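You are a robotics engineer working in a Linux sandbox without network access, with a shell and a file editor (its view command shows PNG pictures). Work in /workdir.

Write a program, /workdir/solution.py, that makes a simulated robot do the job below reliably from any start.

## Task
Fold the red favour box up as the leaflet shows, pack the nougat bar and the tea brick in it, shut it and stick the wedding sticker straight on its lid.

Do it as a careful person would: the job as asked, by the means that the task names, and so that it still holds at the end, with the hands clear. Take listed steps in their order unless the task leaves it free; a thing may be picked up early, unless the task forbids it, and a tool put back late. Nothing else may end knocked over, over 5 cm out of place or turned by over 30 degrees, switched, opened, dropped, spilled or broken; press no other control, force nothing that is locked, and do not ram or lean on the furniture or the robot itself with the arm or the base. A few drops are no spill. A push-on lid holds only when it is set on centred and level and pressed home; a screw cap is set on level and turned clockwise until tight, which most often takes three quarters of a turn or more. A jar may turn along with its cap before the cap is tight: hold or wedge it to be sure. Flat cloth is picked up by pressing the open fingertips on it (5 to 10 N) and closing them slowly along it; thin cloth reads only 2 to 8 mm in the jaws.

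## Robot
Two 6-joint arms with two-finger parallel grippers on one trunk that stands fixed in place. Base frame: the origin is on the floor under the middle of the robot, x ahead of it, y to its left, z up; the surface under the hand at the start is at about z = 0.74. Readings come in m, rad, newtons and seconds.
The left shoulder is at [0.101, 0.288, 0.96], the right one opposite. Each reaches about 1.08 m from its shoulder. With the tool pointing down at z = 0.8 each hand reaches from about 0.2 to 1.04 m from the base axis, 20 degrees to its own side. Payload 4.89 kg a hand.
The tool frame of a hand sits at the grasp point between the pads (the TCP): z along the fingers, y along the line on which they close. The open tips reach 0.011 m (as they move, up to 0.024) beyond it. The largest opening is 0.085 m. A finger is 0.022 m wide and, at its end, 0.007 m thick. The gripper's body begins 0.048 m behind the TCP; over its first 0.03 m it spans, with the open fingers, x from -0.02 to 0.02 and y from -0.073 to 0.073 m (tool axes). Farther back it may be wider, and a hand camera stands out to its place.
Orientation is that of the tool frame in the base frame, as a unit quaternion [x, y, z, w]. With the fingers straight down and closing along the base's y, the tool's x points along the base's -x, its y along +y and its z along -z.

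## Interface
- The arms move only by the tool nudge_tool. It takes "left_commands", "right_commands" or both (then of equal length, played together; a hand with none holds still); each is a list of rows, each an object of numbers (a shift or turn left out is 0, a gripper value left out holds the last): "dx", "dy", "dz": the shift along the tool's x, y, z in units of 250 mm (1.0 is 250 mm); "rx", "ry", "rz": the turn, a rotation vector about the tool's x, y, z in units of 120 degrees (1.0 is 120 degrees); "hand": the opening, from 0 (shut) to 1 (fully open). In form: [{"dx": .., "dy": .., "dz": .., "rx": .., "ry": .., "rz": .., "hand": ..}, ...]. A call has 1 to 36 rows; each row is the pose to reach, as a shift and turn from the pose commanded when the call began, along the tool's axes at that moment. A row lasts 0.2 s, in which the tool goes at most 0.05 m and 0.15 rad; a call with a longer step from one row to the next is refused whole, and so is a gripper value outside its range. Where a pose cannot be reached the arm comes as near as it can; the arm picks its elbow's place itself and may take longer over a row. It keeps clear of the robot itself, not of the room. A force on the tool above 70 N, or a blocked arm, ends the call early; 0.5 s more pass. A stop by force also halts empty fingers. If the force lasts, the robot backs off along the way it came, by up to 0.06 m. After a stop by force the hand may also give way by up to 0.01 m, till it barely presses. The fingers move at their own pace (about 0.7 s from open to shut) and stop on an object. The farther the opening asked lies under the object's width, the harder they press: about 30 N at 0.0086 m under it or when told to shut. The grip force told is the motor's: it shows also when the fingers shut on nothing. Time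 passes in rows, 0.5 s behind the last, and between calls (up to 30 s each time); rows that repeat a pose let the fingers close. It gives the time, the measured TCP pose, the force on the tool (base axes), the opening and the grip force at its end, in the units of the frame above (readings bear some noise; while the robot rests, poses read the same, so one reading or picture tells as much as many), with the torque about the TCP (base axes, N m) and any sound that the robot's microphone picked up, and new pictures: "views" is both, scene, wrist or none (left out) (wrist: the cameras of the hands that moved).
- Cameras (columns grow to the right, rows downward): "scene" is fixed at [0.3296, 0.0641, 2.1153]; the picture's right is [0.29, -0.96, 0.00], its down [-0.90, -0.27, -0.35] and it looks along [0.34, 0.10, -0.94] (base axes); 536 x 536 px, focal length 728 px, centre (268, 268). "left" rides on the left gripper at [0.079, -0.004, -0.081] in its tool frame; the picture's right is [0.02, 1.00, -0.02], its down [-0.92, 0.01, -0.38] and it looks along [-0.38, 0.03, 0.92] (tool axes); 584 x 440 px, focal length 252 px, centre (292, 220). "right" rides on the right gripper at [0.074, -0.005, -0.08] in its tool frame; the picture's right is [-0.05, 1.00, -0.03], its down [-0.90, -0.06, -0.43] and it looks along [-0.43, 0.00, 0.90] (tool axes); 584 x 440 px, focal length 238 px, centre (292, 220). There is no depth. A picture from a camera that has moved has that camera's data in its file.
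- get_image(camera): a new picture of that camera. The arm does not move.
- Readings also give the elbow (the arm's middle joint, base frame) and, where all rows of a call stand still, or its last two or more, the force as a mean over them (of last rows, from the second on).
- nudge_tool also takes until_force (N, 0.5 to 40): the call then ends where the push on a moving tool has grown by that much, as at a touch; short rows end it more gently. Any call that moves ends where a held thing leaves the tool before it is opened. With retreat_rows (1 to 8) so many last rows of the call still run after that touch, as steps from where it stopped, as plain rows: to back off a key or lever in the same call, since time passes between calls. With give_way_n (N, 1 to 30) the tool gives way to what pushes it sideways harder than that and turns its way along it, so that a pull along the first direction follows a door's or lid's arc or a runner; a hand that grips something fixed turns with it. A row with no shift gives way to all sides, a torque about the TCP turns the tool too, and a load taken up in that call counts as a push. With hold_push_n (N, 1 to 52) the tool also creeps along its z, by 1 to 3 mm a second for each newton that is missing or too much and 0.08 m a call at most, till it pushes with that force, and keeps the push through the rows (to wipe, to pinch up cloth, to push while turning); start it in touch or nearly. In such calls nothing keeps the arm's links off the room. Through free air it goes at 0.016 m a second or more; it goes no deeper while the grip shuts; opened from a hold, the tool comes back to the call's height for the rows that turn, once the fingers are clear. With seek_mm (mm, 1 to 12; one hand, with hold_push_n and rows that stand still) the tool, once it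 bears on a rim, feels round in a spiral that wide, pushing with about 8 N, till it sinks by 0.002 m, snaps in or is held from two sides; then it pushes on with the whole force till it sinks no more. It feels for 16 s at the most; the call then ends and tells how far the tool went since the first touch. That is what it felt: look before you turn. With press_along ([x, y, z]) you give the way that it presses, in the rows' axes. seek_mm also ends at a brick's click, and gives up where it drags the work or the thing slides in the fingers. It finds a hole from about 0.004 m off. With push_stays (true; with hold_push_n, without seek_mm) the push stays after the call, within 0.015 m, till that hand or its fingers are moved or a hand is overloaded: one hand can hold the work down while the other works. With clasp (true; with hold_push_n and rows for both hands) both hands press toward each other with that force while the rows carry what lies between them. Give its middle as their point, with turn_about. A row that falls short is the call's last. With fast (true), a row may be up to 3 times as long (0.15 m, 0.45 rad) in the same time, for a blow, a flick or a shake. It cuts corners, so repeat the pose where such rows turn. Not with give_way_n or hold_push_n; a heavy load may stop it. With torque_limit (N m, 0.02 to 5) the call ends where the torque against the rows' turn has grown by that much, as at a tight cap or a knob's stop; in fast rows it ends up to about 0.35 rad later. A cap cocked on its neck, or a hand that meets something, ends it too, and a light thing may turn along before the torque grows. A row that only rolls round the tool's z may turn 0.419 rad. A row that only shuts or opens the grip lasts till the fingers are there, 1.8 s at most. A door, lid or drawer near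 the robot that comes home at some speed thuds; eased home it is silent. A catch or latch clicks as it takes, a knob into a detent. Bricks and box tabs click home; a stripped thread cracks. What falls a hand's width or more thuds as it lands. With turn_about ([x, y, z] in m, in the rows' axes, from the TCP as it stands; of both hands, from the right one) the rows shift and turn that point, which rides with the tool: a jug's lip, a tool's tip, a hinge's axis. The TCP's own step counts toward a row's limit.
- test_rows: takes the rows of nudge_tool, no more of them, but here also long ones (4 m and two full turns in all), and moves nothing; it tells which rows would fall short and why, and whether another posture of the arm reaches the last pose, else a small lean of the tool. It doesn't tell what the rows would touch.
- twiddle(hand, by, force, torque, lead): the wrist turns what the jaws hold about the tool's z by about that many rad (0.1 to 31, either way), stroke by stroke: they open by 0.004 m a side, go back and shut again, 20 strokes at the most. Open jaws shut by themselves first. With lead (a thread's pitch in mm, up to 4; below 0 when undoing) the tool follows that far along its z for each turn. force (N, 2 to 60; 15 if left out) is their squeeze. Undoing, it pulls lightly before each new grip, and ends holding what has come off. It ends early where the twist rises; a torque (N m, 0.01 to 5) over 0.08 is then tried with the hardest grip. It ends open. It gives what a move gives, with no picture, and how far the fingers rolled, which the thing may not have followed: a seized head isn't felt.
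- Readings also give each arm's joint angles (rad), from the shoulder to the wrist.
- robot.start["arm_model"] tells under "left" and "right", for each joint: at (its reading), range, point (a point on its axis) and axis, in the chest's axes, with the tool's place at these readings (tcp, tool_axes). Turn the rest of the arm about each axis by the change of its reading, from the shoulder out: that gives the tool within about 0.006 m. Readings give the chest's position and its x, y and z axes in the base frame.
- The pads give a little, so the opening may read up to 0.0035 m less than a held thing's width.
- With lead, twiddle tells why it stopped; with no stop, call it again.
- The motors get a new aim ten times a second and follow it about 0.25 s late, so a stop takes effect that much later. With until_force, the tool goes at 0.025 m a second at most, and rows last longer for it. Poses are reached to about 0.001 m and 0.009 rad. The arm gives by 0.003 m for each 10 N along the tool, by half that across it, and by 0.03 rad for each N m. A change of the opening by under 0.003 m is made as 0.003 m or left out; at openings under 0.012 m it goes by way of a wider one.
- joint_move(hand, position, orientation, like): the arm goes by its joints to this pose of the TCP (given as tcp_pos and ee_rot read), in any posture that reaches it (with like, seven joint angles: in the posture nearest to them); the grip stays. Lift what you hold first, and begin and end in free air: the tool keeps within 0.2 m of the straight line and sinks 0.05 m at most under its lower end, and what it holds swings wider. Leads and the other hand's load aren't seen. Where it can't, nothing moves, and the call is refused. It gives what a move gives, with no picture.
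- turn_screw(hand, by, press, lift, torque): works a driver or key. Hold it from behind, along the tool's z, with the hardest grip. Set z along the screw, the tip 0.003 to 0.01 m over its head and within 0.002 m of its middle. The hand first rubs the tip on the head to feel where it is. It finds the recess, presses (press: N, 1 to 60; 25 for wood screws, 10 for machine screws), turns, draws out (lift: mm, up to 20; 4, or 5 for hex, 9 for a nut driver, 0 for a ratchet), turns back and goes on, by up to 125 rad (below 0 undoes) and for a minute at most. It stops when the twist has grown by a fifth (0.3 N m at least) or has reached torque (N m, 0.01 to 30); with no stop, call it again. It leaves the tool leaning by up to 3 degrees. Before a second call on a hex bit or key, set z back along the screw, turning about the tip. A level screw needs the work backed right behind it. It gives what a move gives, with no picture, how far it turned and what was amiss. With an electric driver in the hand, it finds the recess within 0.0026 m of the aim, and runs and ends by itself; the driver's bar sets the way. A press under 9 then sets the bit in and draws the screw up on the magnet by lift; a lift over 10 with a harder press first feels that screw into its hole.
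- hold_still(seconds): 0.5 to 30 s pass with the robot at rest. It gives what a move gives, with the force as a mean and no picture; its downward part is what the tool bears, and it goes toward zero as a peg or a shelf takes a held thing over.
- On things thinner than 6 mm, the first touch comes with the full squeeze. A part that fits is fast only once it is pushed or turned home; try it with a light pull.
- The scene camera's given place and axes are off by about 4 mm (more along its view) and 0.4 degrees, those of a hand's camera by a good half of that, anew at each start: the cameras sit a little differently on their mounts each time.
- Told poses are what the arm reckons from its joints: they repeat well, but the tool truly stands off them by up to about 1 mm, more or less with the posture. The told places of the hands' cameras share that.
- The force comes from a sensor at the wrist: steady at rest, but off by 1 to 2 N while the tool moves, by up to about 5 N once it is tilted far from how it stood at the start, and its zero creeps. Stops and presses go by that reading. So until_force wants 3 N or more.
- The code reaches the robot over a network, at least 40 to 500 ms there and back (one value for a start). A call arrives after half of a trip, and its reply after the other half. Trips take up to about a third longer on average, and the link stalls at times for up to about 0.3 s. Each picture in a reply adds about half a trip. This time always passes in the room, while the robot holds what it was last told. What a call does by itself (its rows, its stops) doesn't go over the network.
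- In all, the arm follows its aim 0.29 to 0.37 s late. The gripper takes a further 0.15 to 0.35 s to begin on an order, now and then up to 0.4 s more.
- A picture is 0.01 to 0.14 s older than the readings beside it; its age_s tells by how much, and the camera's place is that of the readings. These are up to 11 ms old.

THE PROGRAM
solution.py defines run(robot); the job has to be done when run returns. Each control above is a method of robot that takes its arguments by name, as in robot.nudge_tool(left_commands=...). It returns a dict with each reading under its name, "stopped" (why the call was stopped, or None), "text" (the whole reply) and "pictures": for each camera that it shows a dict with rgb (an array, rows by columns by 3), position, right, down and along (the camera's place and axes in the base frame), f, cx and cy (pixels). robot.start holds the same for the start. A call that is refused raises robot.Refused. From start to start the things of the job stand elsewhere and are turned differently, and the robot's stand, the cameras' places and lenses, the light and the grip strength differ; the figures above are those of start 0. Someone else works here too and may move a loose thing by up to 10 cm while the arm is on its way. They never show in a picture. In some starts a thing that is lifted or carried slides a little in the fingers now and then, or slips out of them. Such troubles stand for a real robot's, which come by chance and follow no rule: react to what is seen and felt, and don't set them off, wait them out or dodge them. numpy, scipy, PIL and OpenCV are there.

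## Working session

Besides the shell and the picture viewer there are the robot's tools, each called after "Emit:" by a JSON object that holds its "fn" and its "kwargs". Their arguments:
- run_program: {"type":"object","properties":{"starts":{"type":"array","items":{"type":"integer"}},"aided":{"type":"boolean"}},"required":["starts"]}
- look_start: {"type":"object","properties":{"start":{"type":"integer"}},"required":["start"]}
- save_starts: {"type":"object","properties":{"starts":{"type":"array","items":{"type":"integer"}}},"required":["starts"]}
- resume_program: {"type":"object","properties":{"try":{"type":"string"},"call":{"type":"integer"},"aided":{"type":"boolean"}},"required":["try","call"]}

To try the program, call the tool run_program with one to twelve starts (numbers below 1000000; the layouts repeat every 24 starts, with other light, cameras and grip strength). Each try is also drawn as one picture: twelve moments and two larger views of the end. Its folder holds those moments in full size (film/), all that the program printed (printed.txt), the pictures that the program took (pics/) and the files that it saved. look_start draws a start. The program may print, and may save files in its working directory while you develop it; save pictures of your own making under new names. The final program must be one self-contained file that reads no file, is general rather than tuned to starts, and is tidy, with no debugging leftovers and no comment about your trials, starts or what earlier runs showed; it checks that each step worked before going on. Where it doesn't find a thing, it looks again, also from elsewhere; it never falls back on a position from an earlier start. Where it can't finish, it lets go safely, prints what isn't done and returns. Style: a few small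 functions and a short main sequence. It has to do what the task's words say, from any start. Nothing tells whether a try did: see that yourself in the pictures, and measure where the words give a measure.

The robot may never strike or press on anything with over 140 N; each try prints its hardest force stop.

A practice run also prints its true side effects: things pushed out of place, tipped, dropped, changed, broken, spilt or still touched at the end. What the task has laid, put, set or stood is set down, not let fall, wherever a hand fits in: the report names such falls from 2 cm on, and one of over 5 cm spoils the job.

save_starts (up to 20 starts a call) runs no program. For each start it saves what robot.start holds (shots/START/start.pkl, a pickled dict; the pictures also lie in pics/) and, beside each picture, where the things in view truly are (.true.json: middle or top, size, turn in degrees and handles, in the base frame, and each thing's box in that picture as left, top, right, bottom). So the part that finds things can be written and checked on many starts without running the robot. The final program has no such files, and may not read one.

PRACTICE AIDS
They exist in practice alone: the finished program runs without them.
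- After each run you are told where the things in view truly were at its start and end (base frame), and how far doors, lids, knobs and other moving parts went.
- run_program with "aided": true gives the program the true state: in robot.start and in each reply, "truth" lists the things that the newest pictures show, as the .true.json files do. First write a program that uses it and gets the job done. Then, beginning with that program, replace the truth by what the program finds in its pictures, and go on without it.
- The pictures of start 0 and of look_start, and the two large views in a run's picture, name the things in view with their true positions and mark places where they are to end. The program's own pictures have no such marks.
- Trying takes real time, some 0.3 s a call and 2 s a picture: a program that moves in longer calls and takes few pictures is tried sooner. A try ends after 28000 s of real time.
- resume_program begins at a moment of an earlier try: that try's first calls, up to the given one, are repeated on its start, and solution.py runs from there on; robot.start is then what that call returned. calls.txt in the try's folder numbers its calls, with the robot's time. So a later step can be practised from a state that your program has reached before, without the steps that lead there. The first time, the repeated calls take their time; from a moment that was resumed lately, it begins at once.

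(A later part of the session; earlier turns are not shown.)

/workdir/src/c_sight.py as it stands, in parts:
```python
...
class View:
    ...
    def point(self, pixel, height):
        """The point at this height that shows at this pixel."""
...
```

Emit:
{"fn": "run_program", "kwargs": {"starts": [108,109,110,111,112,113,114,115,116,117,118,119]}}

```text
start 108: the program ran to its end; ended at 1010 s after 484 calls; force stops 0; side effects: none; picture: runs/074_start108/film.png
truly, at the start (base frame, m): red favour box middle [0.751, 0.062, 0.747], turned -63.0 degrees; nougat bar middle [0.936, 0.443, 0.755], turned -94.0 degrees; red favour box inside top [0.755, 0.064, 0.748], turned -63.0 degrees; tea brick middle [0.71, 0.421, 0.755], turned 32.0 degrees; wedding sticker middle [0.942, -0.15, 0.82], turned -97.0 degrees; red favour box right front ear middle [0.729, -0.084, 0.747], turned to -0.0 degrees (shut 90.0, open 0.0); red favour box front wall middle [0.673, 0.022, 0.747], turned to 0.0 degrees (shut 90.0, open 0.0); red favour box right outer wall middle [0.81, -0.052, 0.747], turned to -0.0 degrees (shut 90.0, open 0.0); red favour box left inner wall middle [0.661, 0.237, 0.747], turned to 0.0 degrees (shut 90.0, open 0.0); red favour box left front ear middle [0.619, 0.128, 0.747], turned to -0.0 degrees (shut 90.0, open 0.0); red favour box right wall top middle [0.826, -0.082, 0.747], turned to 0.0 degrees (shut 90.0, open 0.0); red favour box right inner wall middle [0.842, -0.112, 0.747], turned to 0.0 degrees (shut 90.0, open 0.0); red favour box left wall top middle [0.676, 0.207, 0.747], turned to 0.0 degrees (shut 90.0, open 0.0); red favour box left outer wall middle [0.692, 0.176, 0.747], turned to -0.0 degrees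 (shut 90.0, open 0.0); red favour box left back ear middle [0.774, 0.208, 0.747], turned to 0.0 degrees (shut 90.0, open 0.0); red favour box right back ear middle [0.884, -0.004, 0.747], turned to 0.0 degrees (shut 90.0, open 0.0)
truly, at the end (base frame, m): wedding sticker middle [0.715, 0.041, 0.808], turned -90.0 degrees; red favour box left wall top middle [0.712, 0.156, 0.809], turned to 87.1 degrees (shut 90.0, open 0.0); red favour box left outer wall middle [0.712, 0.159, 0.778], turned to 89.6 degrees (shut 90.0, open 0.0); red favour box left inner wall middle [0.712, 0.152, 0.779], turned to 92.2 degrees (shut 90.0, open 0.0); red favour box left lid wing middle [0.714, 0.148, 0.784], turned to 89.6 degrees (shut 90.0, open 0.0)
truly, parts that move: red favour box right front ear turns from 90 (shut) to 0 (open) degrees: -0 at the start, -26 to 137.6 on the way, 89.5 at the end; red favour box front wall turns from 90 (shut) to 0 (open) degrees: 0 at the start, -19.1 to 147.5 on the way, 89.4 at the end; red favour box right outer wall turns from 90 (shut) to 0 (open) degrees: -0 at the start, -0.7 to 90.4 on the way, 89.6 at the end; red favour box left inner wall turns from 90 (shut) to 0 (open) degrees: 0 at the start, 0 to 110.9 on the way, 92.2 at the end; red favour box left front ear turns from 90 (shut) to 0 (open) degrees: -0 at the start, -26 to 139.6 on the way, 89.5 at the end; red favour box right wall top turns from 90 (shut) to 0 (open) degrees: 0 at the start, -3.2 to 94.4 on the way, 91.8 at the end; red favour box right inner wall turns from 90 (shut) to 0 (open) degrees: 0 at the start, 0 to 109.4 on the way, 87.5 at the end; red favour box left wall top turns from 90 (shut) to 0 (open) degrees: 0 at the start, -3 to 89.9 on the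 way, 87.1 at the end
The box is folded, packed and shut, and the sticker is on its lid.

start 109: the program ran to its end; ended at 1038 s after 507 calls; force stops 0; side effects: none; picture: runs/074_start109/film.png
truly, at the start (base frame, m): red favour box middle [0.739, 0.126, 0.737], turned -67.0 degrees; nougat bar middle [0.833, 0.411, 0.746], turned 89.0 degrees; red favour box inside top [0.743, 0.127, 0.739], turned -67.0 degrees; tea brick middle [0.762, 0.571, 0.746], turned 61.0 degrees; wedding sticker middle [0.975, -0.108, 0.81], turned -62.0 degrees; red favour box right front ear middle [0.709, -0.02, 0.737], turned to -0.0 degrees (shut 90.0, open 0.0); red favour box right inner wall middle [0.821, -0.063, 0.737], turned to 0.0 degrees (shut 90.0, open 0.0); red favour box right wall top middle [0.807, -0.03, 0.737], turned to 0.0 degrees (shut 90.0, open 0.0); red favour box right outer wall middle [0.792, 0.003, 0.737], turned to -0.0 degrees (shut 90.0, open 0.0); red favour box left inner wall middle [0.658, 0.314, 0.737], turned to 0.0 degrees (shut 90.0, open 0.0); red favour box left wall top middle [0.672, 0.282, 0.737], turned to 0.0 degrees (shut 90.0, open 0.0); red favour box front wall middle [0.66, 0.091, 0.737], turned to 0.0 degrees (shut 90.0, open 0.0); red favour box left outer wall middle [0.686, 0.249, 0.737], turned to -0.0 degrees (shut 90.0, open 0.0); red favour box left front ear middle [0.613, 0.204, 0.737], turned to -0.0 degrees (shut 90.0, open 0.0); red favour box right back ear middle [0.866, 0.048, 0.737], turned to 0.0 degrees (shut 90.0, open 0.0); red favour box left back ear middle [0.769, 0.271, 0.737], turned to 0.0 degrees (shut 90.0, open 0.0)
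truly, at the end (base frame, m): wedding sticker middle [0.68, 0.102, 0.802], turned -81.0 degrees; red favour box left wall top middle [0.661, 0.218, 0.803], turned to 87.5 degrees (shut 90.0, open 0.0); red favour box left inner wall middle [0.661, 0.214, 0.771], turned to 91.9 degrees (shut 90.0, open 0.0); red favour box front wall middle [0.623, 0.112, 0.77], turned to 89.4 degrees (shut 90.0, open 0.0); red favour box tuck flap middle [0.626, 0.112, 0.769], turned to 88.1 degrees (shut 90.0, open 0.0); red favour box lid middle [0.678, 0.121, 0.8], turned to 91.5 degrees (shut 90.0, open 0.0)
truly, parts that move: red favour box right front ear turns from 90 (shut) to 0 (open) degrees: -0 at the start, -27.8 to 140.5 on the way, 89.5 at the end; red favour box right inner wall turns from 90 (shut) to 0 (open) degrees: 0 at the start, 0 to 106.7 on the way, 87.4 at the end; red favour box right wall top turns from 90 (shut) to 0 (open) degrees: 0 at the start, -3.4 to 96 on the way, 92 at the end; red favour box right outer wall turns from 90 (shut) to 0 (open) degrees: -0 at the start, -0.5 to 90.4 on the way, 89.6 at the end; red favour box left inner wall turns from 90 (shut) to 0 (open) degrees: 0 at the start, 0 to 110.5 on the way, 91.9 at the end; red favour box left wall top turns from 90 (shut) to 0 (open) degrees: 0 at the start, -3.2 to 90.2 on the way, 87.5 at the end; red favour box front wall turns from 90 (shut) to 0 (open) degrees: 0 at the start, -19.2 to 148.3 on the way, 89.4 at the end; red favour box left outer wall turns from 90 (shut) to 0 (open) degrees: -0 at the start, -1.1 to 92 on the way, 89.6 at the end
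The box is folded, packed and shut, and the sticker is on its lid.

start 110: the program ran to its end; ended at 1015 s after 485 calls; force stops 0; side effects: none; picture: runs/074_start110/film.png
truly, at the start (base frame, m): red favour box middle [0.761, -0.074, 0.75], turned -77.0 degrees; nougat bar middle [0.958, 0.214, 0.758], turned -152.0 degrees; red favour box inside top [0.765, -0.073, 0.751], turned -77.0 degrees; tea brick middle [0.8, 0.322, 0.758], turned -13.0 degrees; wedding sticker middle [0.886, -0.313, 0.823], turned -90.0 degrees; red favour box left inner wall middle [0.719, 0.111, 0.75], turned to 0.0 degrees (shut 90.0, open 0.0); red favour box left wall top middle [0.726, 0.079, 0.75], turned to 0.0 degrees (shut 90.0, open 0.0); red favour box right front ear middle [0.706, -0.203, 0.75], turned to -0.0 degrees (shut 90.0, open 0.0); red favour box left outer wall middle [0.733, 0.046, 0.75], turned to -0.0 degrees (shut 90.0, open 0.0); red favour box front wall middle [0.679, -0.093, 0.75], turned to 0.0 degrees (shut 90.0, open 0.0); red favour box left back ear middle [0.816, 0.054, 0.75], turned to 0.0 degrees (shut 90.0, open 0.0); red favour box left front ear middle [0.655, 0.018, 0.75], turned to -0.0 degrees (shut 90.0, open 0.0); red favour box left lid wing middle [0.899, 0.064, 0.75], turned to 0.0 degrees (shut 90.0, open 0.0); red favour box right outer wall middle [0.788, -0.194, 0.75], turned to -0.0 degrees (shut 90.0, open 0.0); red favour box right wall top middle [0.795, -0.227, 0.75], turned to 0.0 degrees (shut 90.0, open 0.0); red favour box right inner wall middle [0.803, -0.259, 0.75], turned to 0.0 degrees (shut 90.0, open 0.0)
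truly, at the end (base frame, m): red favour box middle [0.692, -0.072, 0.75], turned -99.0 degrees; wedding sticker middle [0.688, -0.093, 0.809], turned -99.0 degrees; red favour box right wall top middle [0.679, -0.161, 0.81], turned to 91.9 degrees (shut 90.0, open 0.0); red favour box right outer wall middle [0.679, -0.164, 0.78], turned to 89.5 degrees (shut 90.0, open 0.0); red favour box right inner wall middle [0.68, -0.157, 0.78], turned to 87.4 degrees (shut 90.0, open 0.0); red favour box right lid wing middle [0.682, -0.153, 0.786], turned to 90.6 degrees (shut 90.0, open 0.0)
truly, parts that move: red favour box left inner wall turns from 90 (shut) to 0 (open) degrees: 0 at the start, 0 to 111.9 on the way, 91.4 at the end; red favour box left wall top turns from 90 (shut) to 0 (open) degrees: 0 at the start, -2.9 to 91.3 on the way, 87.9 at the end; red favour box right front ear turns from 90 (shut) to 0 (open) degrees: -0 at the start, -26.9 to 140.7 on the way, 89.5 at the end; red favour box left outer wall turns from 90 (shut) to 0 (open) degrees: -0 at the start, -0 to 92.4 on the way, 89.5 at the end; red favour box front wall turns from 90 (shut) to 0 (open) degrees: 0 at the start, -18.7 to 147.8 on the way, 89.4 at the end; red favour box left back ear turns from 90 (shut) to 0 (open) degrees: 0 at the start, -27.8 to 151.9 on the way, 89.5 at the end; red favour box left front ear turns from 90 (shut) to 0 (open) degrees: -0 at the start, -26.9 to 136.7 on the way, 89.5 at the end; red favour box left lid wing turns from 90 (shut) to 0 (open) degrees: 0 at the start, 0 to 154 on the way, 89.4 at the end
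The box is folded, packed and shut, and the sticker is on its lid.

start 111: the program ran to its end; ended at 1062 s after 490 calls; force stops 0; side effects: none; picture: runs/074_start111/film.png
truly, at the start (base frame, m): red favour box middle [0.763, 0.123, 0.736], turned -84.0 degrees; nougat bar middle [0.833, 0.36, 0.744], turned 98.0 degrees; red favour box inside top [0.768, 0.124, 0.737], turned -84.0 degrees; tea brick middle [0.702, 0.414, 0.744], turned -162.0 degrees; wedding sticker middle [0.985, -0.273, 0.809], turned -71.0 degrees; red favour box right front ear middle [0.689, -0.006, 0.736], turned to -0.0 degrees (shut 90.0, open 0.0); red favour box left front ear middle [0.663, 0.233, 0.736], turned to -0.0 degrees (shut 90.0, open 0.0); red favour box right inner wall middle [0.785, -0.074, 0.736], turned to 0.0 degrees (shut 90.0, open 0.0); red favour box right wall top middle [0.781, -0.04, 0.736], turned to 0.0 degrees (shut 90.0, open 0.0); red favour box front wall middle [0.675, 0.113, 0.736], turned to 0.0 degrees (shut 90.0, open 0.0); red favour box right outer wall middle [0.778, -0.006, 0.736], turned to -0.0 degrees (shut 90.0, open 0.0); red favour box left inner wall middle [0.742, 0.32, 0.736], turned to 0.0 degrees (shut 90.0, open 0.0); red favour box left wall top middle [0.745, 0.286, 0.736], turned to 0.0 degrees (shut 90.0, open 0.0); red favour box left outer wall middle [0.749, 0.252, 0.736], turned to -0.0 degrees (shut 90.0, open 0.0)
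truly, at the end (base frame, m): wedding sticker middle [0.697, 0.103, 0.797], turned -87.0 degrees; red favour box left wall top middle [0.689, 0.217, 0.798], turned to 86.8 degrees (shut 90.0, open 0.0); red favour box left inner wall middle [0.689, 0.213, 0.768], turned to 92.5 degrees (shut 90.0, open 0.0); red favour box front wall middle [0.636, 0.119, 0.767], turned to 89.4 degrees (shut 90.0, open 0.0); red favour box tuck flap middle [0.639, 0.119, 0.766], turned to 88.1 degrees (shut 90.0, open 0.0); red favour box lid middle [0.695, 0.122, 0.796], turned to 91.5 degrees (shut 90.0, open 0.0)
truly, parts that move: red favour box right front ear turns from 90 (shut) to 0 (open) degrees: -0 at the start, -27.6 to 138.1 on the way, 89.5 at the end; red favour box left front ear turns from 90 (shut) to 0 (open) degrees: -0 at the start, -27.6 to 137.2 on the way, 89.5 at the end; red favour box right inner wall turns from 90 (shut) to 0 (open) degrees: 0 at the start, 0 to 108.2 on the way, 87.3 at the end; red favour box right wall top turns from 90 (shut) to 0 (open) degrees: 0 at the start, -3 to 94.6 on the way, 92.1 at the end; red favour box front wall turns from 90 (shut) to 0 (open) degrees: 0 at the start, -18.1 to 147.9 on the way, 89.4 at the end; red favour box right outer wall turns from 90 (shut) to 0 (open) degrees: -0 at the start, -1.6 to 90.5 on the way, 89.6 at the end; red favour box left inner wall turns from 90 (shut) to 0 (open) degrees: 0 at the start, 0 to 114.4 on the way, 92.5 at the end; red favour box left wall top turns from 90 (shut) to 0 (open) degrees: 0 at the start, -3 to 89.6 on the way, 86.8 at the end
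The box is folded, packed and shut, and the sticker is on its lid.

start 112: the program ran to its end; ended at 1068 s after 486 calls; force stops 0; side effects: none; picture: runs/074_start112/film.png
truly, at the start (base frame, m): red favour box middle [0.708, 0.178, 0.747], turned -89.0 degrees; nougat bar middle [0.696, 0.559, 0.755], turned -104.0 degrees; red favour box inside top [0.712, 0.178, 0.748], turned -89.0 degrees; tea brick middle [0.838, 0.501, 0.755], turned 172.0 degrees; wedding sticker middle [0.844, -0.121, 0.82], turned -81.0 degrees; red favour box right front ear middle [0.627, 0.061, 0.747], turned to -0.0 degrees (shut 90.0, open 0.0); red favour box right inner wall middle [0.711, -0.011, 0.747], turned to 0.0 degrees (shut 90.0, open 0.0); red favour box right wall top middle [0.71, 0.021, 0.747], turned to 0.0 degrees (shut 90.0, open 0.0); red favour box right outer wall middle [0.71, 0.053, 0.747], turned to -0.0 degrees (shut 90.0, open 0.0); red favour box front wall middle [0.625, 0.177, 0.747], turned to 0.0 degrees (shut 90.0, open 0.0); red favour box right back ear middle [0.792, 0.063, 0.747], turned to 0.0 degrees (shut 90.0, open 0.0); red favour box left front ear middle [0.624, 0.293, 0.747], turned to -0.0 degrees (shut 90.0, open 0.0); red favour box back wall middle [0.792, 0.179, 0.747], turned to -0.0 degrees (shut 90.0, open 0.0); label feeder middle [0.889, -0.113, 0.783], turned -81.0 degrees; red favour box left inner wall middle [0.705, 0.367, 0.747], turned to 0.0 degrees (shut 90.0, open 0.0); red favour box right lid wing middle [0.875, 0.075, 0.747], turned to 0.0 degrees (shut 90.0, open 0.0)
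truly, at the end (base frame, m): wedding sticker middle [0.681, 0.205, 0.805], turned -87.0 degrees; red favour box left wall top middle [0.674, 0.317, 0.805], turned to 91.1 degrees (shut 90.0, open 0.0); red favour box front wall middle [0.625, 0.221, 0.776], turned to 89.4 degrees (shut 90.0, open 0.0); red favour box left inner wall middle [0.674, 0.313, 0.776], turned to 88.2 degrees (shut 90.0, open 0.0); red favour box tuck flap middle [0.628, 0.222, 0.775], turned to 88.1 degrees (shut 90.0, open 0.0); red favour box lid middle [0.68, 0.225, 0.803], turned to 91.5 degrees (shut 90.0, open 0.0); red favour box back wall middle [0.734, 0.228, 0.776], turned to 91.0 degrees (shut 90.0, open 0.0); red favour box right wall top middle [0.685, 0.132, 0.805], turned to 91.7 degrees (shut 90.0, open 0.0); red favour box right lid wing middle [0.686, 0.141, 0.782], turned to 90.6 degrees (shut 90.0, open 0.0); red favour box right inner wall middle [0.685, 0.136, 0.776], turned to 87.6 degrees (shut 90.0, open 0.0); red favour box right outer wall middle [0.685, 0.129, 0.776], turned to 89.5 degrees (shut 90.0, open 0.0)
truly, parts that move: red favour box right front ear turns from 90 (shut) to 0 (open) degrees: -0 at the start, -25.3 to 140.1 on the way, 89.5 at the end; red favour box right inner wall turns from 90 (shut) to 0 (open) degrees: 0 at the start, 0 to 109.4 on the way, 87.6 at the end; red favour box right wall top turns from 90 (shut) to 0 (open) degrees: 0 at the start, -3.2 to 94.2 on the way, 91.7 at the end; red favour box right outer wall turns from 90 (shut) to 0 (open) degrees: -0 at the start, -0.7 to 90.5 on the way, 89.5 at the end; red favour box front wall turns from 90 (shut) to 0 (open) degrees: 0 at the start, -19 to 147.2 on the way, 89.4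 at the end; red favour box right back ear turns from 90 (shut) to 0 (open) degrees: 0 at the start, -28.1 to 152.3 on the way, 89.5 at the end; red favour box left front ear turns from 90 (shut) to 0 (open) degrees: -0 at the start, -25.3 to 138.5 on the way, 89.5 at the end; red favour box back wall turns from 90 (shut) to 0 (open) degrees: -0 at the start, -0 to 148.3 on the way, 91 at the end
The box is folded, packed and shut, and the sticker is on its lid.

start 113: the program ran to its end; ended at 1050 s after 497 calls; force stops 0; side effects: tea brick was let fall 2 cm into its place; picture: runs/074_start113/film.png
truly, at the start (base frame, m): red favour box middle [0.728, -0.194, 0.739], turned -129.0 degrees; nougat bar middle [0.772, 0.152, 0.747], turned 23.0 degrees; red favour box inside top [0.732, -0.197, 0.74], turned -129.0 degrees; tea brick middle [0.963, 0.083, 0.747], turned -24.0 degrees; wedding sticker middle [0.859, -0.497, 0.812], turned -101.0 degrees; red favour box right inner wall middle [0.597, -0.358, 0.739], turned to 0.0 degrees (shut 90.0, open 0.0); red favour box right wall top middle [0.62, -0.328, 0.739], turned to 0.0 degrees (shut 90.0, open 0.0); red favour box right outer wall middle [0.644, -0.299, 0.739], turned to -0.0 degrees (shut 90.0, open 0.0); red favour box right back ear middle [0.724, -0.346, 0.739], turned to 0.0 degrees (shut 90.0, open 0.0); red favour box right front ear middle [0.58, -0.232, 0.739], turned to -0.0 degrees (shut 90.0, open 0.0); red favour box right lid wing middle [0.802, -0.399, 0.739], turned to 0.0 degrees (shut 90.0, open 0.0); red favour box back wall middle [0.801, -0.252, 0.739], turned to -0.0 degrees (shut 90.0, open 0.0); red favour box left front ear middle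 [0.732, -0.041, 0.739], turned to -0.0 degrees (shut 90.0, open 0.0); red favour box front wall middle [0.655, -0.136, 0.739], turned to 0.0 degrees (shut 90.0, open 0.0); label feeder middle [0.903, -0.506, 0.775], turned -101.0 degrees; red favour box lid middle [0.873, -0.309, 0.739], turned to -0.0 degrees (shut 90.0, open 0.0)
truly, at the end (base frame, m): wedding sticker middle [0.686, -0.207, 0.808], turned -95.0 degrees; red favour box right wall top middle [0.679, -0.282, 0.809], turned to 85.1 degrees (shut 90.0, open 0.0); red favour box right outer wall middle [0.679, -0.285, 0.774], turned to 89.6 degrees (shut 90.0, open 0.0); red favour box right lid wing middle [0.681, -0.274, 0.78], turned to 89.2 degrees (shut 90.0, open 0.0); red favour box right inner wall middle [0.679, -0.278, 0.775], turned to 94.3 degrees (shut 90.0, open 0.0); red favour box front wall middle [0.629, -0.181, 0.773], turned to 89.4 degrees (shut 90.0, open 0.0); red favour box tuck flap middle [0.632, -0.181, 0.772], turned to 88.1 degrees (shut 90.0, open 0.0); red favour box lid middle [0.688, -0.186, 0.806], turned to 91.5 degrees (shut 90.0, open 0.0)
truly, parts that move: red favour box right inner wall turns from 90 (shut) to 0 (open) degrees: 0 at the start, 0 to 113.7 on the way, 94.3 at the end; red favour box right wall top turns from 90 (shut) to 0 (open) degrees: 0 at the start, -3.5 to 87.8 on the way, 85.1 at the end; red favour box right outer wall turns from 90 (shut) to 0 (open) degrees: -0 at the start, -0.7 to 91.3 on the way, 89.6 at the end; red favour box right back ear turns from 90 (shut) to 0 (open) degrees: 0 at the start, -29 to 162.2 on the way, 89.5 at the end; red favour box right front ear turns from 90 (shut) to 0 (open) degrees: -0 at the start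, -27.3 to 139.8 on the way, 89.5 at the end; red favour box right lid wing turns from 90 (shut) to 0 (open) degrees: 0 at the start, 0 to 153.8 on the way, 89.2 at the end; red favour box back wall turns from 90 (shut) to 0 (open) degrees: -0 at the start, -0 to 148.5 on the way, 90.8 at the end; red favour box left front ear turns from 90 (shut) to 0 (open) degrees: -0 at the start, -27.3 to 140 on the way, 89.5 at the end
The box is folded, packed and shut, and the sticker is on its lid.

start 114: the program ran to its end; ended at 1026 s after 488 calls; force stops 0; side effects: none; picture: runs/074_start114/film.png
truly, at the start (base frame, m): red favour box middle [0.739, 0.118, 0.742], turned -98.0 degrees; nougat bar middle [0.9, 0.279, 0.75], turned -34.0 degrees; red favour box inside top [0.744, 0.118, 0.743], turned -98.0 degrees; tea brick middle [1.047, 0.232, 0.75], turned 124.0 degrees; wedding sticker middle [0.794, -0.247, 0.815], turned -132.0 degrees; red favour box left front ear middle [0.67, 0.243, 0.742], turned to -0.0 degrees (shut 90.0, open 0.0); red favour box front wall middle [0.654, 0.129, 0.742], turned to -0.0 degrees (shut 90.0, open 0.0); red favour box right inner wall middle [0.715, -0.065, 0.742], turned to 0.0 degrees (shut 90.0, open 0.0); red favour box left outer wall middle [0.755, 0.239, 0.742], turned to -0.0 degrees (shut 90.0, open 0.0); red favour box left wall top middle [0.759, 0.27, 0.742], turned to 0.0 degrees (shut 90.0, open 0.0); red favour box left inner wall middle [0.763, 0.302, 0.742], turned to 0.0 degrees (shut 90.0, open 0.0); red favour box right wall top middle [0.719, -0.034, 0.742], turned to 0.0 degrees (shut 90.0, open 0.0); red favour box right front ear middle [0.64, 0.016, 0.742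], turned to -0.0 degrees (shut 90.0, open 0.0); label feeder middle [0.827, -0.278, 0.778], turned -132.0 degrees; red favour box right outer wall middle [0.723, -0.002, 0.742], turned to -0.0 degrees (shut 90.0, open 0.0); red favour box left back ear middle [0.838, 0.221, 0.742], turned to 0.0 degrees (shut 90.0, open 0.0)
truly, at the end (base frame, m): wedding sticker middle [0.738, 0.087, 0.799], turned -97.0 degrees; red favour box left wall top middle [0.749, 0.195, 0.799], turned to 87.9 degrees (shut 90.0, open 0.0); red favour box front wall middle [0.681, 0.113, 0.77], turned to 89.4 degrees (shut 90.0, open 0.0)
truly, parts that move: red favour box left front ear turns from 90 (shut) to 0 (open) degrees: -0 at the start, -22.8 to 138 on the way, 89.5 at the end; red favour box front wall turns from 90 (shut) to 0 (open) degrees: -0 at the start, -18.9 to 146.3 on the way, 89.4 at the end; red favour box right inner wall turns from 90 (shut) to 0 (open) degrees: 0 at the start, 0 to 131.8 on the way, 88.5 at the end; red favour box left outer wall turns from 90 (shut) to 0 (open) degrees: -0 at the start, -0 to 91.9 on the way, 89.5 at the end; red favour box left wall top turns from 90 (shut) to 0 (open) degrees: 0 at the start, -2.9 to 90.3 on the way, 87.9 at the end; red favour box left inner wall turns from 90 (shut) to 0 (open) degrees: 0 at the start, 0 to 112.1 on the way, 91.4 at the end; red favour box right wall top turns from 90 (shut) to 0 (open) degrees: 0 at the start, -3.2 to 94.1 on the way, 90.8 at the end; red favour box right front ear turns from 90 (shut) to 0 (open) degrees: -0 at the start, -22.8 to 140.6 on the way, 89.5 at the end
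The box is folded, packed and shut, and the sticker is on its lid.

start 115: the program ran to its end; ended at 1136 s after 474 calls; force stops 0; side effects: none; picture: runs/074_start115/film.png
truly, at the start (base frame, m): red favour box middle [0.718, 0.087, 0.746], turned -74.0 degrees; nougat bar middle [0.732, 0.422, 0.755], turned 15.0 degrees; red favour box inside top [0.722, 0.088, 0.748], turned -74.0 degrees; tea brick middle [0.908, 0.407, 0.755], turned -100.0 degrees; wedding sticker middle [0.952, -0.075, 0.819], turned -76.0 degrees; red favour box left inner wall middle [0.664, 0.276, 0.746], turned to 0.0 degrees (shut 90.0, open 0.0); red favour box right front ear middle [0.671, -0.053, 0.746], turned to -0.0 degrees (shut 90.0, open 0.0); red favour box left wall top middle [0.673, 0.245, 0.746], turned to 0.0 degrees (shut 90.0, open 0.0); red favour box left outer wall middle [0.682, 0.214, 0.746], turned to -0.0 degrees (shut 90.0, open 0.0); red favour box left back ear middle [0.764, 0.228, 0.746], turned to 0.0 degrees (shut 90.0, open 0.0); red favour box front wall middle [0.637, 0.065, 0.746], turned to -0.0 degrees (shut 90.0, open 0.0); red favour box right wall top middle [0.762, -0.07, 0.746], turned to 0.0 degrees (shut 90.0, open 0.0); red favour box right inner wall middle [0.771, -0.101, 0.746], turned to 0.0 degrees (shut 90.0, open 0.0); red favour box right outer wall middle [0.753, -0.039, 0.746], turned to -0.0 degrees (shut 90.0, open 0.0); red favour box left front ear middle [0.604, 0.183, 0.746], turned to -0.0 degrees (shut 90.0, open 0.0); red favour box left lid wing middle [0.848, 0.24, 0.746], turned to 0.0 degrees (shut 90.0, open 0.0)
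truly, at the end (base frame, m): red favour box middle [0.712, 0.121, 0.746], turned -89.0 degrees; wedding sticker middle [0.714, 0.1, 0.804], turned -90.0 degrees; red favour box left wall top middle [0.711, 0.22, 0.805], turned to 89.9 degrees (shut 90.0, open 0.0); red favour box left inner wall middle [0.711, 0.216, 0.776], turned to 89.4 degrees (shut 90.0, open 0.0); red favour box front wall middle [0.657, 0.12, 0.775], turned to 89.4 degrees (shut 90.0, open 0.0); red favour box tuck flap middle [0.66, 0.12, 0.774], turned to 88.1 degrees (shut 90.0, open 0.0)
truly, parts that move: red favour box left inner wall turns from 90 (shut) to 0 (open) degrees: 0 at the start, 0 to 111.1 on the way, 89.4 at the end; red favour box right front ear turns from 90 (shut) to 0 (open) degrees: -0 at the start, -23.4 to 139.7 on the way, 89.5 at the end; red favour box left wall top turns from 90 (shut) to 0 (open) degrees: 0 at the start, -2.8 to 91.8 on the way, 89.9 at the end; red favour box left outer wall turns from 90 (shut) to 0 (open) degrees: -0 at the start, -0 to 91.6 on the way, 89.5 at the end; red favour box left back ear turns from 90 (shut) to 0 (open) degrees: 0 at the start, -27.8 to 155.1 on the way, 89.5 at the end; red favour box front wall turns from 90 (shut) to 0 (open) degrees: -0 at the start, -18.2 to 146.5 on the way, 89.4 at the end; red favour box right wall top turns from 90 (shut) to 0 (open) degrees: 0 at the start, -2.9 to 94.2 on the way, 91.6 at the end; red favour box right inner wall turns from 90 (shut) to 0 (open) degrees: 0 at the start, 0 to 109.2 on the way, 87.7 at the end
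The box is folded, packed and shut, and the sticker is on its lid.

start 116: the program ran to its end; ended at 1241 s after 485 calls; force stops 0; side effects: none; picture: runs/074_start116/film.png
truly, at the start (base frame, m): red favour box middle [0.735, 0.1, 0.743], turned -102.0 degrees; nougat bar middle [0.812, 0.403, 0.752], turned -177.0 degrees; red favour box inside top [0.739, 0.099, 0.745], turned -102.0 degrees; tea brick middle [0.976, 0.354, 0.752], turned -82.0 degrees; wedding sticker middle [0.904, -0.286, 0.816], turned -91.0 degrees; red favour box right front ear middle [0.624, -0.002, 0.743], turned to -0.0 degrees (shut 90.0, open 0.0); red favour box right inner wall middle [0.693, -0.094, 0.743], turned to 0.0 degrees (shut 90.0, open 0.0); red favour box right wall top middle [0.7, -0.061, 0.743], turned to 0.0 degrees (shut 90.0, open 0.0); red favour box left front ear middle [0.677, 0.239, 0.743], turned to -0.0 degrees (shut 90.0, open 0.0); red favour box right outer wall middle [0.707, -0.029, 0.743], turned to -0.0 degrees (shut 90.0, open 0.0); red favour box left inner wall middle [0.777, 0.294, 0.743], turned to 0.0 degrees (shut 90.0, open 0.0); red favour box left wall top middle [0.77, 0.262, 0.743], turned to 0.0 degrees (shut 90.0, open 0.0); red favour box left outer wall middle [0.763, 0.229, 0.743], turned to -0.0 degrees (shut 90.0, open 0.0); red favour box front wall middle [0.649, 0.119, 0.743], turned to 0.0 degrees (shut 90.0, open 0.0); red favour box right back ear middle [0.793, -0.039, 0.743], turned to 0.0 degrees (shut 90.0, open 0.0); red favour box left back ear middle [0.846, 0.202, 0.743], turned to 0.0 degrees (shut 90.0, open 0.0)
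truly, at the end (base frame, m): wedding sticker middle [0.694, 0.08, 0.803], turned -88.0 degrees; red favour box left wall top middle [0.69, 0.198, 0.804], turned to 91.0 degrees (shut 90.0, open 0.0); red favour box left inner wall middle [0.69, 0.194, 0.774], turned to 88.3 degrees (shut 90.0, open 0.0); red favour box front wall middle [0.635, 0.098, 0.773], turned to 89.5 degrees (shut 90.0, open 0.0); red favour box tuck flap middle [0.638, 0.098, 0.772], turned to 88.1 degrees (shut 90.0, open 0.0)
truly, parts that move: red favour box right front ear turns from 90 (shut) to 0 (open) degrees: -0 at the start, -27.1 to 140.3 on the way, 89.5 at the end; red favour box right inner wall turns from 90 (shut) to 0 (open) degrees: 0 at the start, 0 to 109.5 on the way, 87.5 at the end; red favour box right wall top turns from 90 (shut) to 0 (open) degrees: 0 at the start, -2.9 to 94.3 on the way, 91.8 at the end; red favour box left front ear turns from 90 (shut) to 0 (open) degrees: -0 at the start, -27.1 to 137.8 on the way, 89.5 at the end; red favour box right outer wall turns from 90 (shut) to 0 (open) degrees: -0 at the start, -0.5 to 90.5 on the way, 89.6 at the end; red favour box left inner wall turns from 90 (shut) to 0 (open) degrees: 0 at the start, 0 to 110.1 on the way, 88.3 at the end; red favour box left wall top turns from 90 (shut) to 0 (open) degrees: 0 at the start, -3.1 to 93.4 on the way, 91 at the end; red favour box left outer wall turns from 90 (shut) to 0 (open) degrees: -0 at the start, -0 to 91.5 on the way, 89.5 at the end
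The box is folded, packed and shut, and the sticker is on its lid.

start 117: the program ran to its end; ended at 1140 s after 513 calls; force stops 0; side effects: none; picture: runs/074_start117/film.png
truly, at the start (base frame, m): red favour box middle [0.763, -0.001, 0.738], turned -121.0 degrees; nougat bar middle [1.057, 0.206, 0.746], turned 94.0 degrees; red favour box inside top [0.766, -0.003, 0.739], turned -121.0 degrees; tea brick middle [0.823, 0.322, 0.746], turned 50.0 degrees; wedding sticker middle [0.866, -0.284, 0.81], turned -128.0 degrees; red favour box left front ear middle [0.749, 0.139, 0.738], turned to -0.0 degrees (shut 90.0, open 0.0); red favour box right inner wall middle [0.664, -0.167, 0.738], turned to 0.0 degrees (shut 90.0, open 0.0); red favour box right wall top middle [0.681, -0.138, 0.738], turned to 0.0 degrees (shut 90.0, open 0.0); red favour box front wall middle [0.69, 0.042, 0.738], turned to 0.0 degrees (shut 90.0, open 0.0); red favour box right outer wall middle [0.699, -0.108, 0.738], turned to -0.0 degrees (shut 90.0, open 0.0); red favour box right front ear middle [0.633, -0.056, 0.738], turned to -0.0 degrees (shut 90.0, open 0.0); red favour box right back ear middle [0.777, -0.141, 0.738], turned to 0.0 degrees (shut 90.0, open 0.0); red favour box left outer wall middle [0.826, 0.106, 0.738], turned to -0.0 degrees (shut 90.0, open 0.0); red favour box left wall top middle [0.844, 0.135, 0.738], turned to 0.0 degrees (shut 90.0, open 0.0); red favour box left inner wall middle [0.861, 0.165, 0.738], turned to 0.0 degrees (shut 90.0, open 0.0); red favour box right lid wing middle [0.855, -0.178, 0.738], turned to 0.0 degrees (shut 90.0, open 0.0)
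truly, at the end (base frame, m): wedding sticker middle [0.687, -0.017, 0.8], turned -107.0 degrees; red favour box right wall top middle [0.665, -0.082, 0.8], turned to 91.9 degrees (shut 90.0, open 0.0)
truly, parts that move: red favour box left front ear turns from 90 (shut) to 0 (open) degrees: -0 at the start, -27.8 to 139.1 on the way, 89.5 at the end; red favour box right inner wall turns from 90 (shut) to 0 (open) degrees: 0 at the start, 0 to 109.7 on the way, 87.5 at the end; red favour box right wall top turns from 90 (shut) to 0 (open) degrees: 0 at the start, -3.1 to 96.9 on the way, 91.9 at the end; red favour box front wall turns from 90 (shut) to 0 (open) degrees: 0 at the start, -18.1 to 148.4 on the way, 89.4 at the end; red favour box right outer wall turns from 90 (shut) to 0 (open) degrees: -0 at the start, -0.9 to 90.4 on the way, 89.6 at the end; red favour box right front ear turns from 90 (shut) to 0 (open) degrees: -0 at the start, -27.8 to 138.6 on the way, 89.5 at the end; red favour box right back ear turns from 90 (shut) to 0 (open) degrees: 0 at the start, -27.8 to 150.6 on the way, 89.5 at the end; red favour box left outer wall turns from 90 (shut) to 0 (open) degrees: -0 at the start, -0 to 92 on the way, 89.6 at the end
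The box is folded, packed and shut, and the sticker is on its lid.

start 118: the program ran to its end; ended at 1208 s after 498 calls; force stops 0; side effects: none; picture: runs/074_start118/film.png
truly, at the start (base frame, m): red favour box middle [0.73, -0.022, 0.748], turned -101.0 degrees; nougat bar middle [0.962, 0.176, 0.756], turned -95.0 degrees; red favour box inside top [0.734, -0.023, 0.749], turned -101.0 degrees; tea brick middle [1.04, 0.282, 0.756], turned 95.0 degrees; wedding sticker middle [0.884, -0.391, 0.821], turned -129.0 degrees; red favour box right inner wall middle [0.691, -0.213, 0.748], turned to 0.0 degrees (shut 90.0, open 0.0); red favour box left inner wall middle [0.769, 0.169, 0.748], turned to 0.0 degrees (shut 90.0, open 0.0); red favour box right wall top middle [0.698, -0.179, 0.748], turned to 0.0 degrees (shut 90.0, open 0.0); red favour box left wall top middle [0.762, 0.135, 0.748], turned to 0.0 degrees (shut 90.0, open 0.0); red favour box right outer wall middle [0.705, -0.144, 0.748], turned to -0.0 degrees (shut 90.0, open 0.0); red favour box right back ear middle [0.793, -0.152, 0.748], turned to 0.0 degrees (shut 90.0, open 0.0); red favour box left outer wall middle [0.755, 0.1, 0.748], turned to -0.0 degrees (shut 90.0, open 0.0); red favour box left front ear middle [0.667, 0.107, 0.748], turned to -0.0 degrees (shut 90.0, open 0.0); label feeder middle [0.918, -0.419, 0.784], turned -129.0 degrees; red favour box right front ear middle [0.621, -0.117, 0.748], turned to -0.0 degrees (shut 90.0, open 0.0); red favour box right lid wing middle [0.883, -0.16, 0.748], turned to 0.0 degrees (shut 90.0, open 0.0)
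truly, at the end (base frame, m): wedding sticker middle [0.735, -0.038, 0.811], turned -99.0 degrees
truly, parts that move: red favour box right inner wall turns from 90 (shut) to 0 (open) degrees: 0 at the start, 0 to 108.1 on the way, 87.4 at the end; red favour box left inner wall turns from 90 (shut) to 0 (open) degrees: 0 at the start, 0 to 114.4 on the way, 93.2 at the end; red favour box right wall top turns from 90 (shut) to 0 (open) degrees: 0 at the start, -3.1 to 94.4 on the way, 92 at the end; red favour box left wall top turns from 90 (shut) to 0 (open) degrees: 0 at the start, -3.2 to 88.7 on the way, 86.1 at the end; red favour box right outer wall turns from 90 (shut) to 0 (open) degrees: -0 at the start, -1.7 to 90.4 on the way, 89.6 at the end; red favour box right back ear turns from 90 (shut) to 0 (open) degrees: 0 at the start, -26.8 to 152.6 on the way, 89.5 at the end; red favour box left outer wall turns from 90 (shut) to 0 (open) degrees: -0 at the start, -0.4 to 92.6 on the way, 89.6 at the end; red favour box left front ear turns from 90 (shut) to 0 (open) degrees: -0 at the start, -25 to 137.6 on the way, 89.5 at the end
The box is folded, packed and shut, and the sticker is on its lid.

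start 119: the program ran to its end; ended at 1099 s after 487 calls; force stops 0; side effects: none; picture: runs/074_start119/film.png
truly, at the start (base frame, m): red favour box middle [0.755, -0.002, 0.75], turned -110.0 degrees; nougat bar middle [1.031, 0.159, 0.758], turned 15.0 degrees; red favour box inside top [0.759, -0.004, 0.751], turned -110.0 degrees; tea brick middle [0.883, 0.317, 0.758], turned -93.0 degrees; wedding sticker middle [0.785, -0.311, 0.822], turned -96.0 degrees; red favour box right inner wall middle [0.69, -0.184, 0.75], turned to 0.0 degrees (shut 90.0, open 0.0); red favour box right wall top middle [0.702, -0.152, 0.75], turned to 0.0 degrees (shut 90.0, open 0.0); red favour box right front ear middle [0.637, -0.079, 0.75], turned to -0.0 degrees (shut 90.0, open 0.0); red favour box right outer wall middle [0.714, -0.118, 0.75], turned to -0.0 degrees (shut 90.0, open 0.0); red favour box left front ear middle [0.713, 0.132, 0.75], turned to -0.0 degrees (shut 90.0, open 0.0); red favour box left inner wall middle [0.82, 0.18, 0.75], turned to 0.0 degrees (shut 90.0, open 0.0); red favour box left wall top middle [0.809, 0.147, 0.75], turned to 0.0 degrees (shut 90.0, open 0.0); label feeder middle [0.83, -0.315, 0.786], turned -96.0 degrees; red favour box right back ear middle [0.798, -0.136, 0.75], turned to 0.0 degrees (shut 90.0, open 0.0); red favour box left outer wall middle [0.797, 0.114, 0.75], turned to -0.0 degrees (shut 90.0, open 0.0); red favour box front wall middle [0.674, 0.027, 0.75], turned to 0.0 degrees (shut 90.0, open 0.0)
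truly, at the end (base frame, m): wedding sticker middle [0.741, 0.027, 0.813], turned -99.0 degrees
truly, parts that move: red favour box right inner wall turns from 90 (shut) to 0 (open) degrees: 0 at the start, 0 to 107.3 on the way, 87.6 at the end; red favour box right wall top turns from 90 (shut) to 0 (open) degrees: 0 at the start, -3.3 to 96.5 on the way, 91.8 at the end; red favour box right front ear turns from 90 (shut) to 0 (open) degrees: -0 at the start, -27.8 to 140.8 on the way, 89.5 at the end; red favour box right outer wall turns from 90 (shut) to 0 (open) degrees: -0 at the start, -1.9 to 90.4 on the way, 89.6 at the end; red favour box left front ear turns from 90 (shut) to 0 (open) degrees: -0 at the start, -27.8 to 138.2 on the way, 89.5 at the end; red favour box left inner wall turns from 90 (shut) to 0 (open) degrees: 0 at the start, 0 to 110.8 on the way, 89.9 at the end; red favour box left wall top turns from 90 (shut) to 0 (open) degrees: 0 at the start, -3.2 to 91.8 on the way, 89.4 at the end; red favour box right back ear turns from 90 (shut) to 0 (open) degrees: 0 at the start, -27.8 to 154.2 on the way, 89.5 at the end
The box is folded, packed and shut, and the sticker is on its lid.
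```

View /workdir/runs/074_start113/film.png

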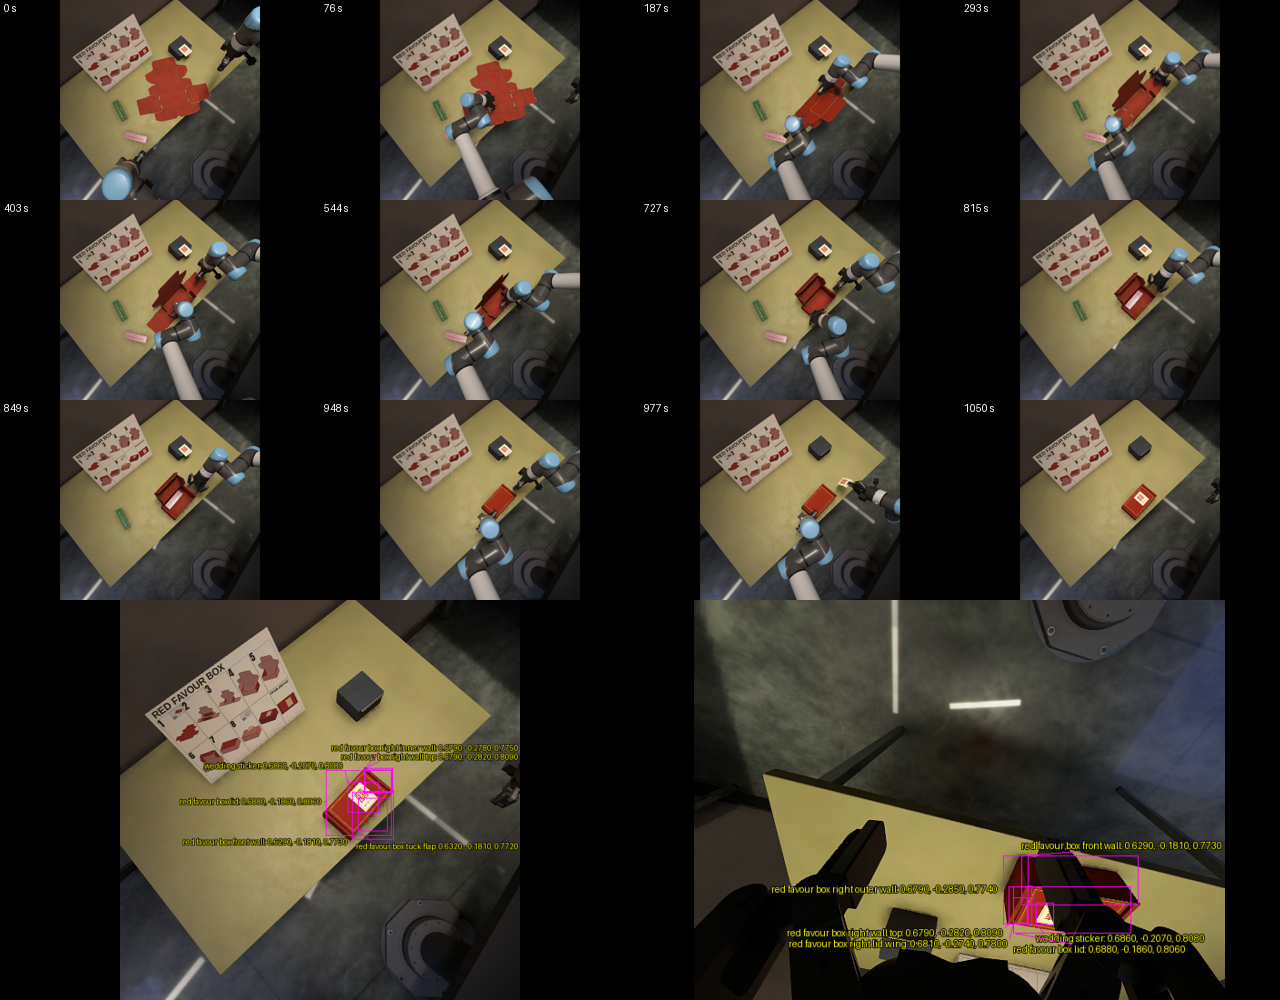

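```bash
cd /workdir && cp solution.py v/solution_074.py; ls runs/074_start113 runs/074_start113/film; ls runs/074_start113/pics | grep png | tail -60 | tr '\n' ' '; cat mont.py
```

```text
runs/074_start113:
calls.txt
film
film.png
pics
printed.txt
solution.py

runs/074_start113/film:
00_0s.png
01_76s.png
02_187s.png
03_293s.png
04_403s.png
05_544s.png
06_727s.png
07_815s.png
08_849s.png
09_948s.png
10_977s.png
11_1050s.png
329_scene.png 330_left.png 331_right.png 333_scene.png 334_left.png 335_right.png 341_scene.png 342_left.png 343_right.png 351_scene.png 352_left.png 353_right.png 360_scene.png 361_left.png 362_right.png 368_scene.png 369_left.png 370_right.png 376_scene.png 377_left.png 378_right.png 379_scene.png 382_left.png 388_scene.png 389_left.png 390_right.png 397_left.png 406_left.png 410_scene.png 411_left.png 412_right.png 413_scene.png 425_scene.png 426_left.png 427_right.png 428_scene.png 431_left.png 437_scene.png 438_left.png 439_right.png 446_left.png 453_scene.png 454_left.png 455_right.png 476_scene.png 477_left.png 478_right.png 480_scene.png 482_right.png 489_scene.png 490_scene.png 491_left.png 492_right.png 494_scene.png 495_left.png 496_right.png 532_scene.png 533_left.png 534_right.png 535_left.png import sys,glob
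from PIL import Image, ImageDraw
out=sys.argv[1]; cols=int(sys.argv[2]); sc=float(sys.argv[3]); fs=sys.argv[4:]
ims=[Image.open(f).convert('RGB') for f in fs]
w=int(max(i.width for i in ims)*sc); h=int(max(i.height for i in ims)*sc)
W=Image.new('RGB',(cols*w,((len(ims)+cols-1)//cols)*h))
for k,im in enumerate(ims):
    im=im.resize((int(im.width*sc),int(im.height*sc)),Image.BICUBIC); ImageDraw.Draw(im).text((3,3),fs[k].split('/')[-1],fill=(255,255,0))
    W.paste(im,((k%cols)*w,(k//cols)*h))
W.save(out)
```

```bash
cd /workdir && sed -n 425,450p runs/074_start113/calls.txt | cut -c1-260; cat > ends.py <<'E'
import sys,glob,os,re
from PIL import Image, ImageDraw
run=sys.argv[1]
ds=sorted(glob.glob(f'runs/{run}_start*'),key=lambda d:int(d.split('start')[1]))
def pics(d): return sorted(((int(os.path.basename(f).split('_')[0]),f) for f in glob.glob(d+'/pics/*.png')))
A,B=[],[]
for d in ds:
    p=pics(d); ids={n for n,_ in p}
    solo=[f for n,f in p if f.endswith('left.png') and n-1 not in ids and n+1 not in ids]
    A.append((d,solo[-1])); B.append((d,p[-1][1]))
for name,L in (('packed',A),('stuck',B)):
    sc=.68; w,h=int(584*sc),int(440*sc)
    W=Image.new('RGB',(4*w,((len(L)+3)//4)*h))
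    for k,(d,f) in enumerate(L):
        im=Image.open(f).convert('RGB').point(lambda v:255*(v/255)**.65).resize((w,h),Image.BICUBIC)
        ImageDraw.Draw(im).text((3,3),d.split('_')[1]+' '+os.path.basename(f),fill=(255,255,0))
        W.paste(im,((k%4)*w,(k//4)*h))
    W.save(f'v/{name}_{run}.png')
E
python3 ends.py 074
```

```text
425 925.2 s nudge_tool
426 926.1 s nudge_tool
427 927.5 s nudge_tool
428 929.4 s nudge_tool
429 935.1 s nudge_tool
430 937.6 s nudge_tool
431 940.6 s nudge_tool
432 942.3 s nudge_tool
433 943.2 s nudge_tool
434 944.2 s nudge_tool
435 945.3 s nudge_tool
436 948.4 s nudge_tool
437 948.4 s get_image
438 948.6 s get_image
439 948.7 s get_image
440 954.0 s nudge_tool
441 954.1 s get_image
442 958.1 s nudge_tool
443 958.1 s get_image
444 960.0 s nudge_tool
445 962.3 s nudge_tool
446 965.0 s nudge_tool
447 969.6 s nudge_tool
448 971.9 s nudge_tool
449 976.4 s nudge_tool
450 976.5 s get_image
```

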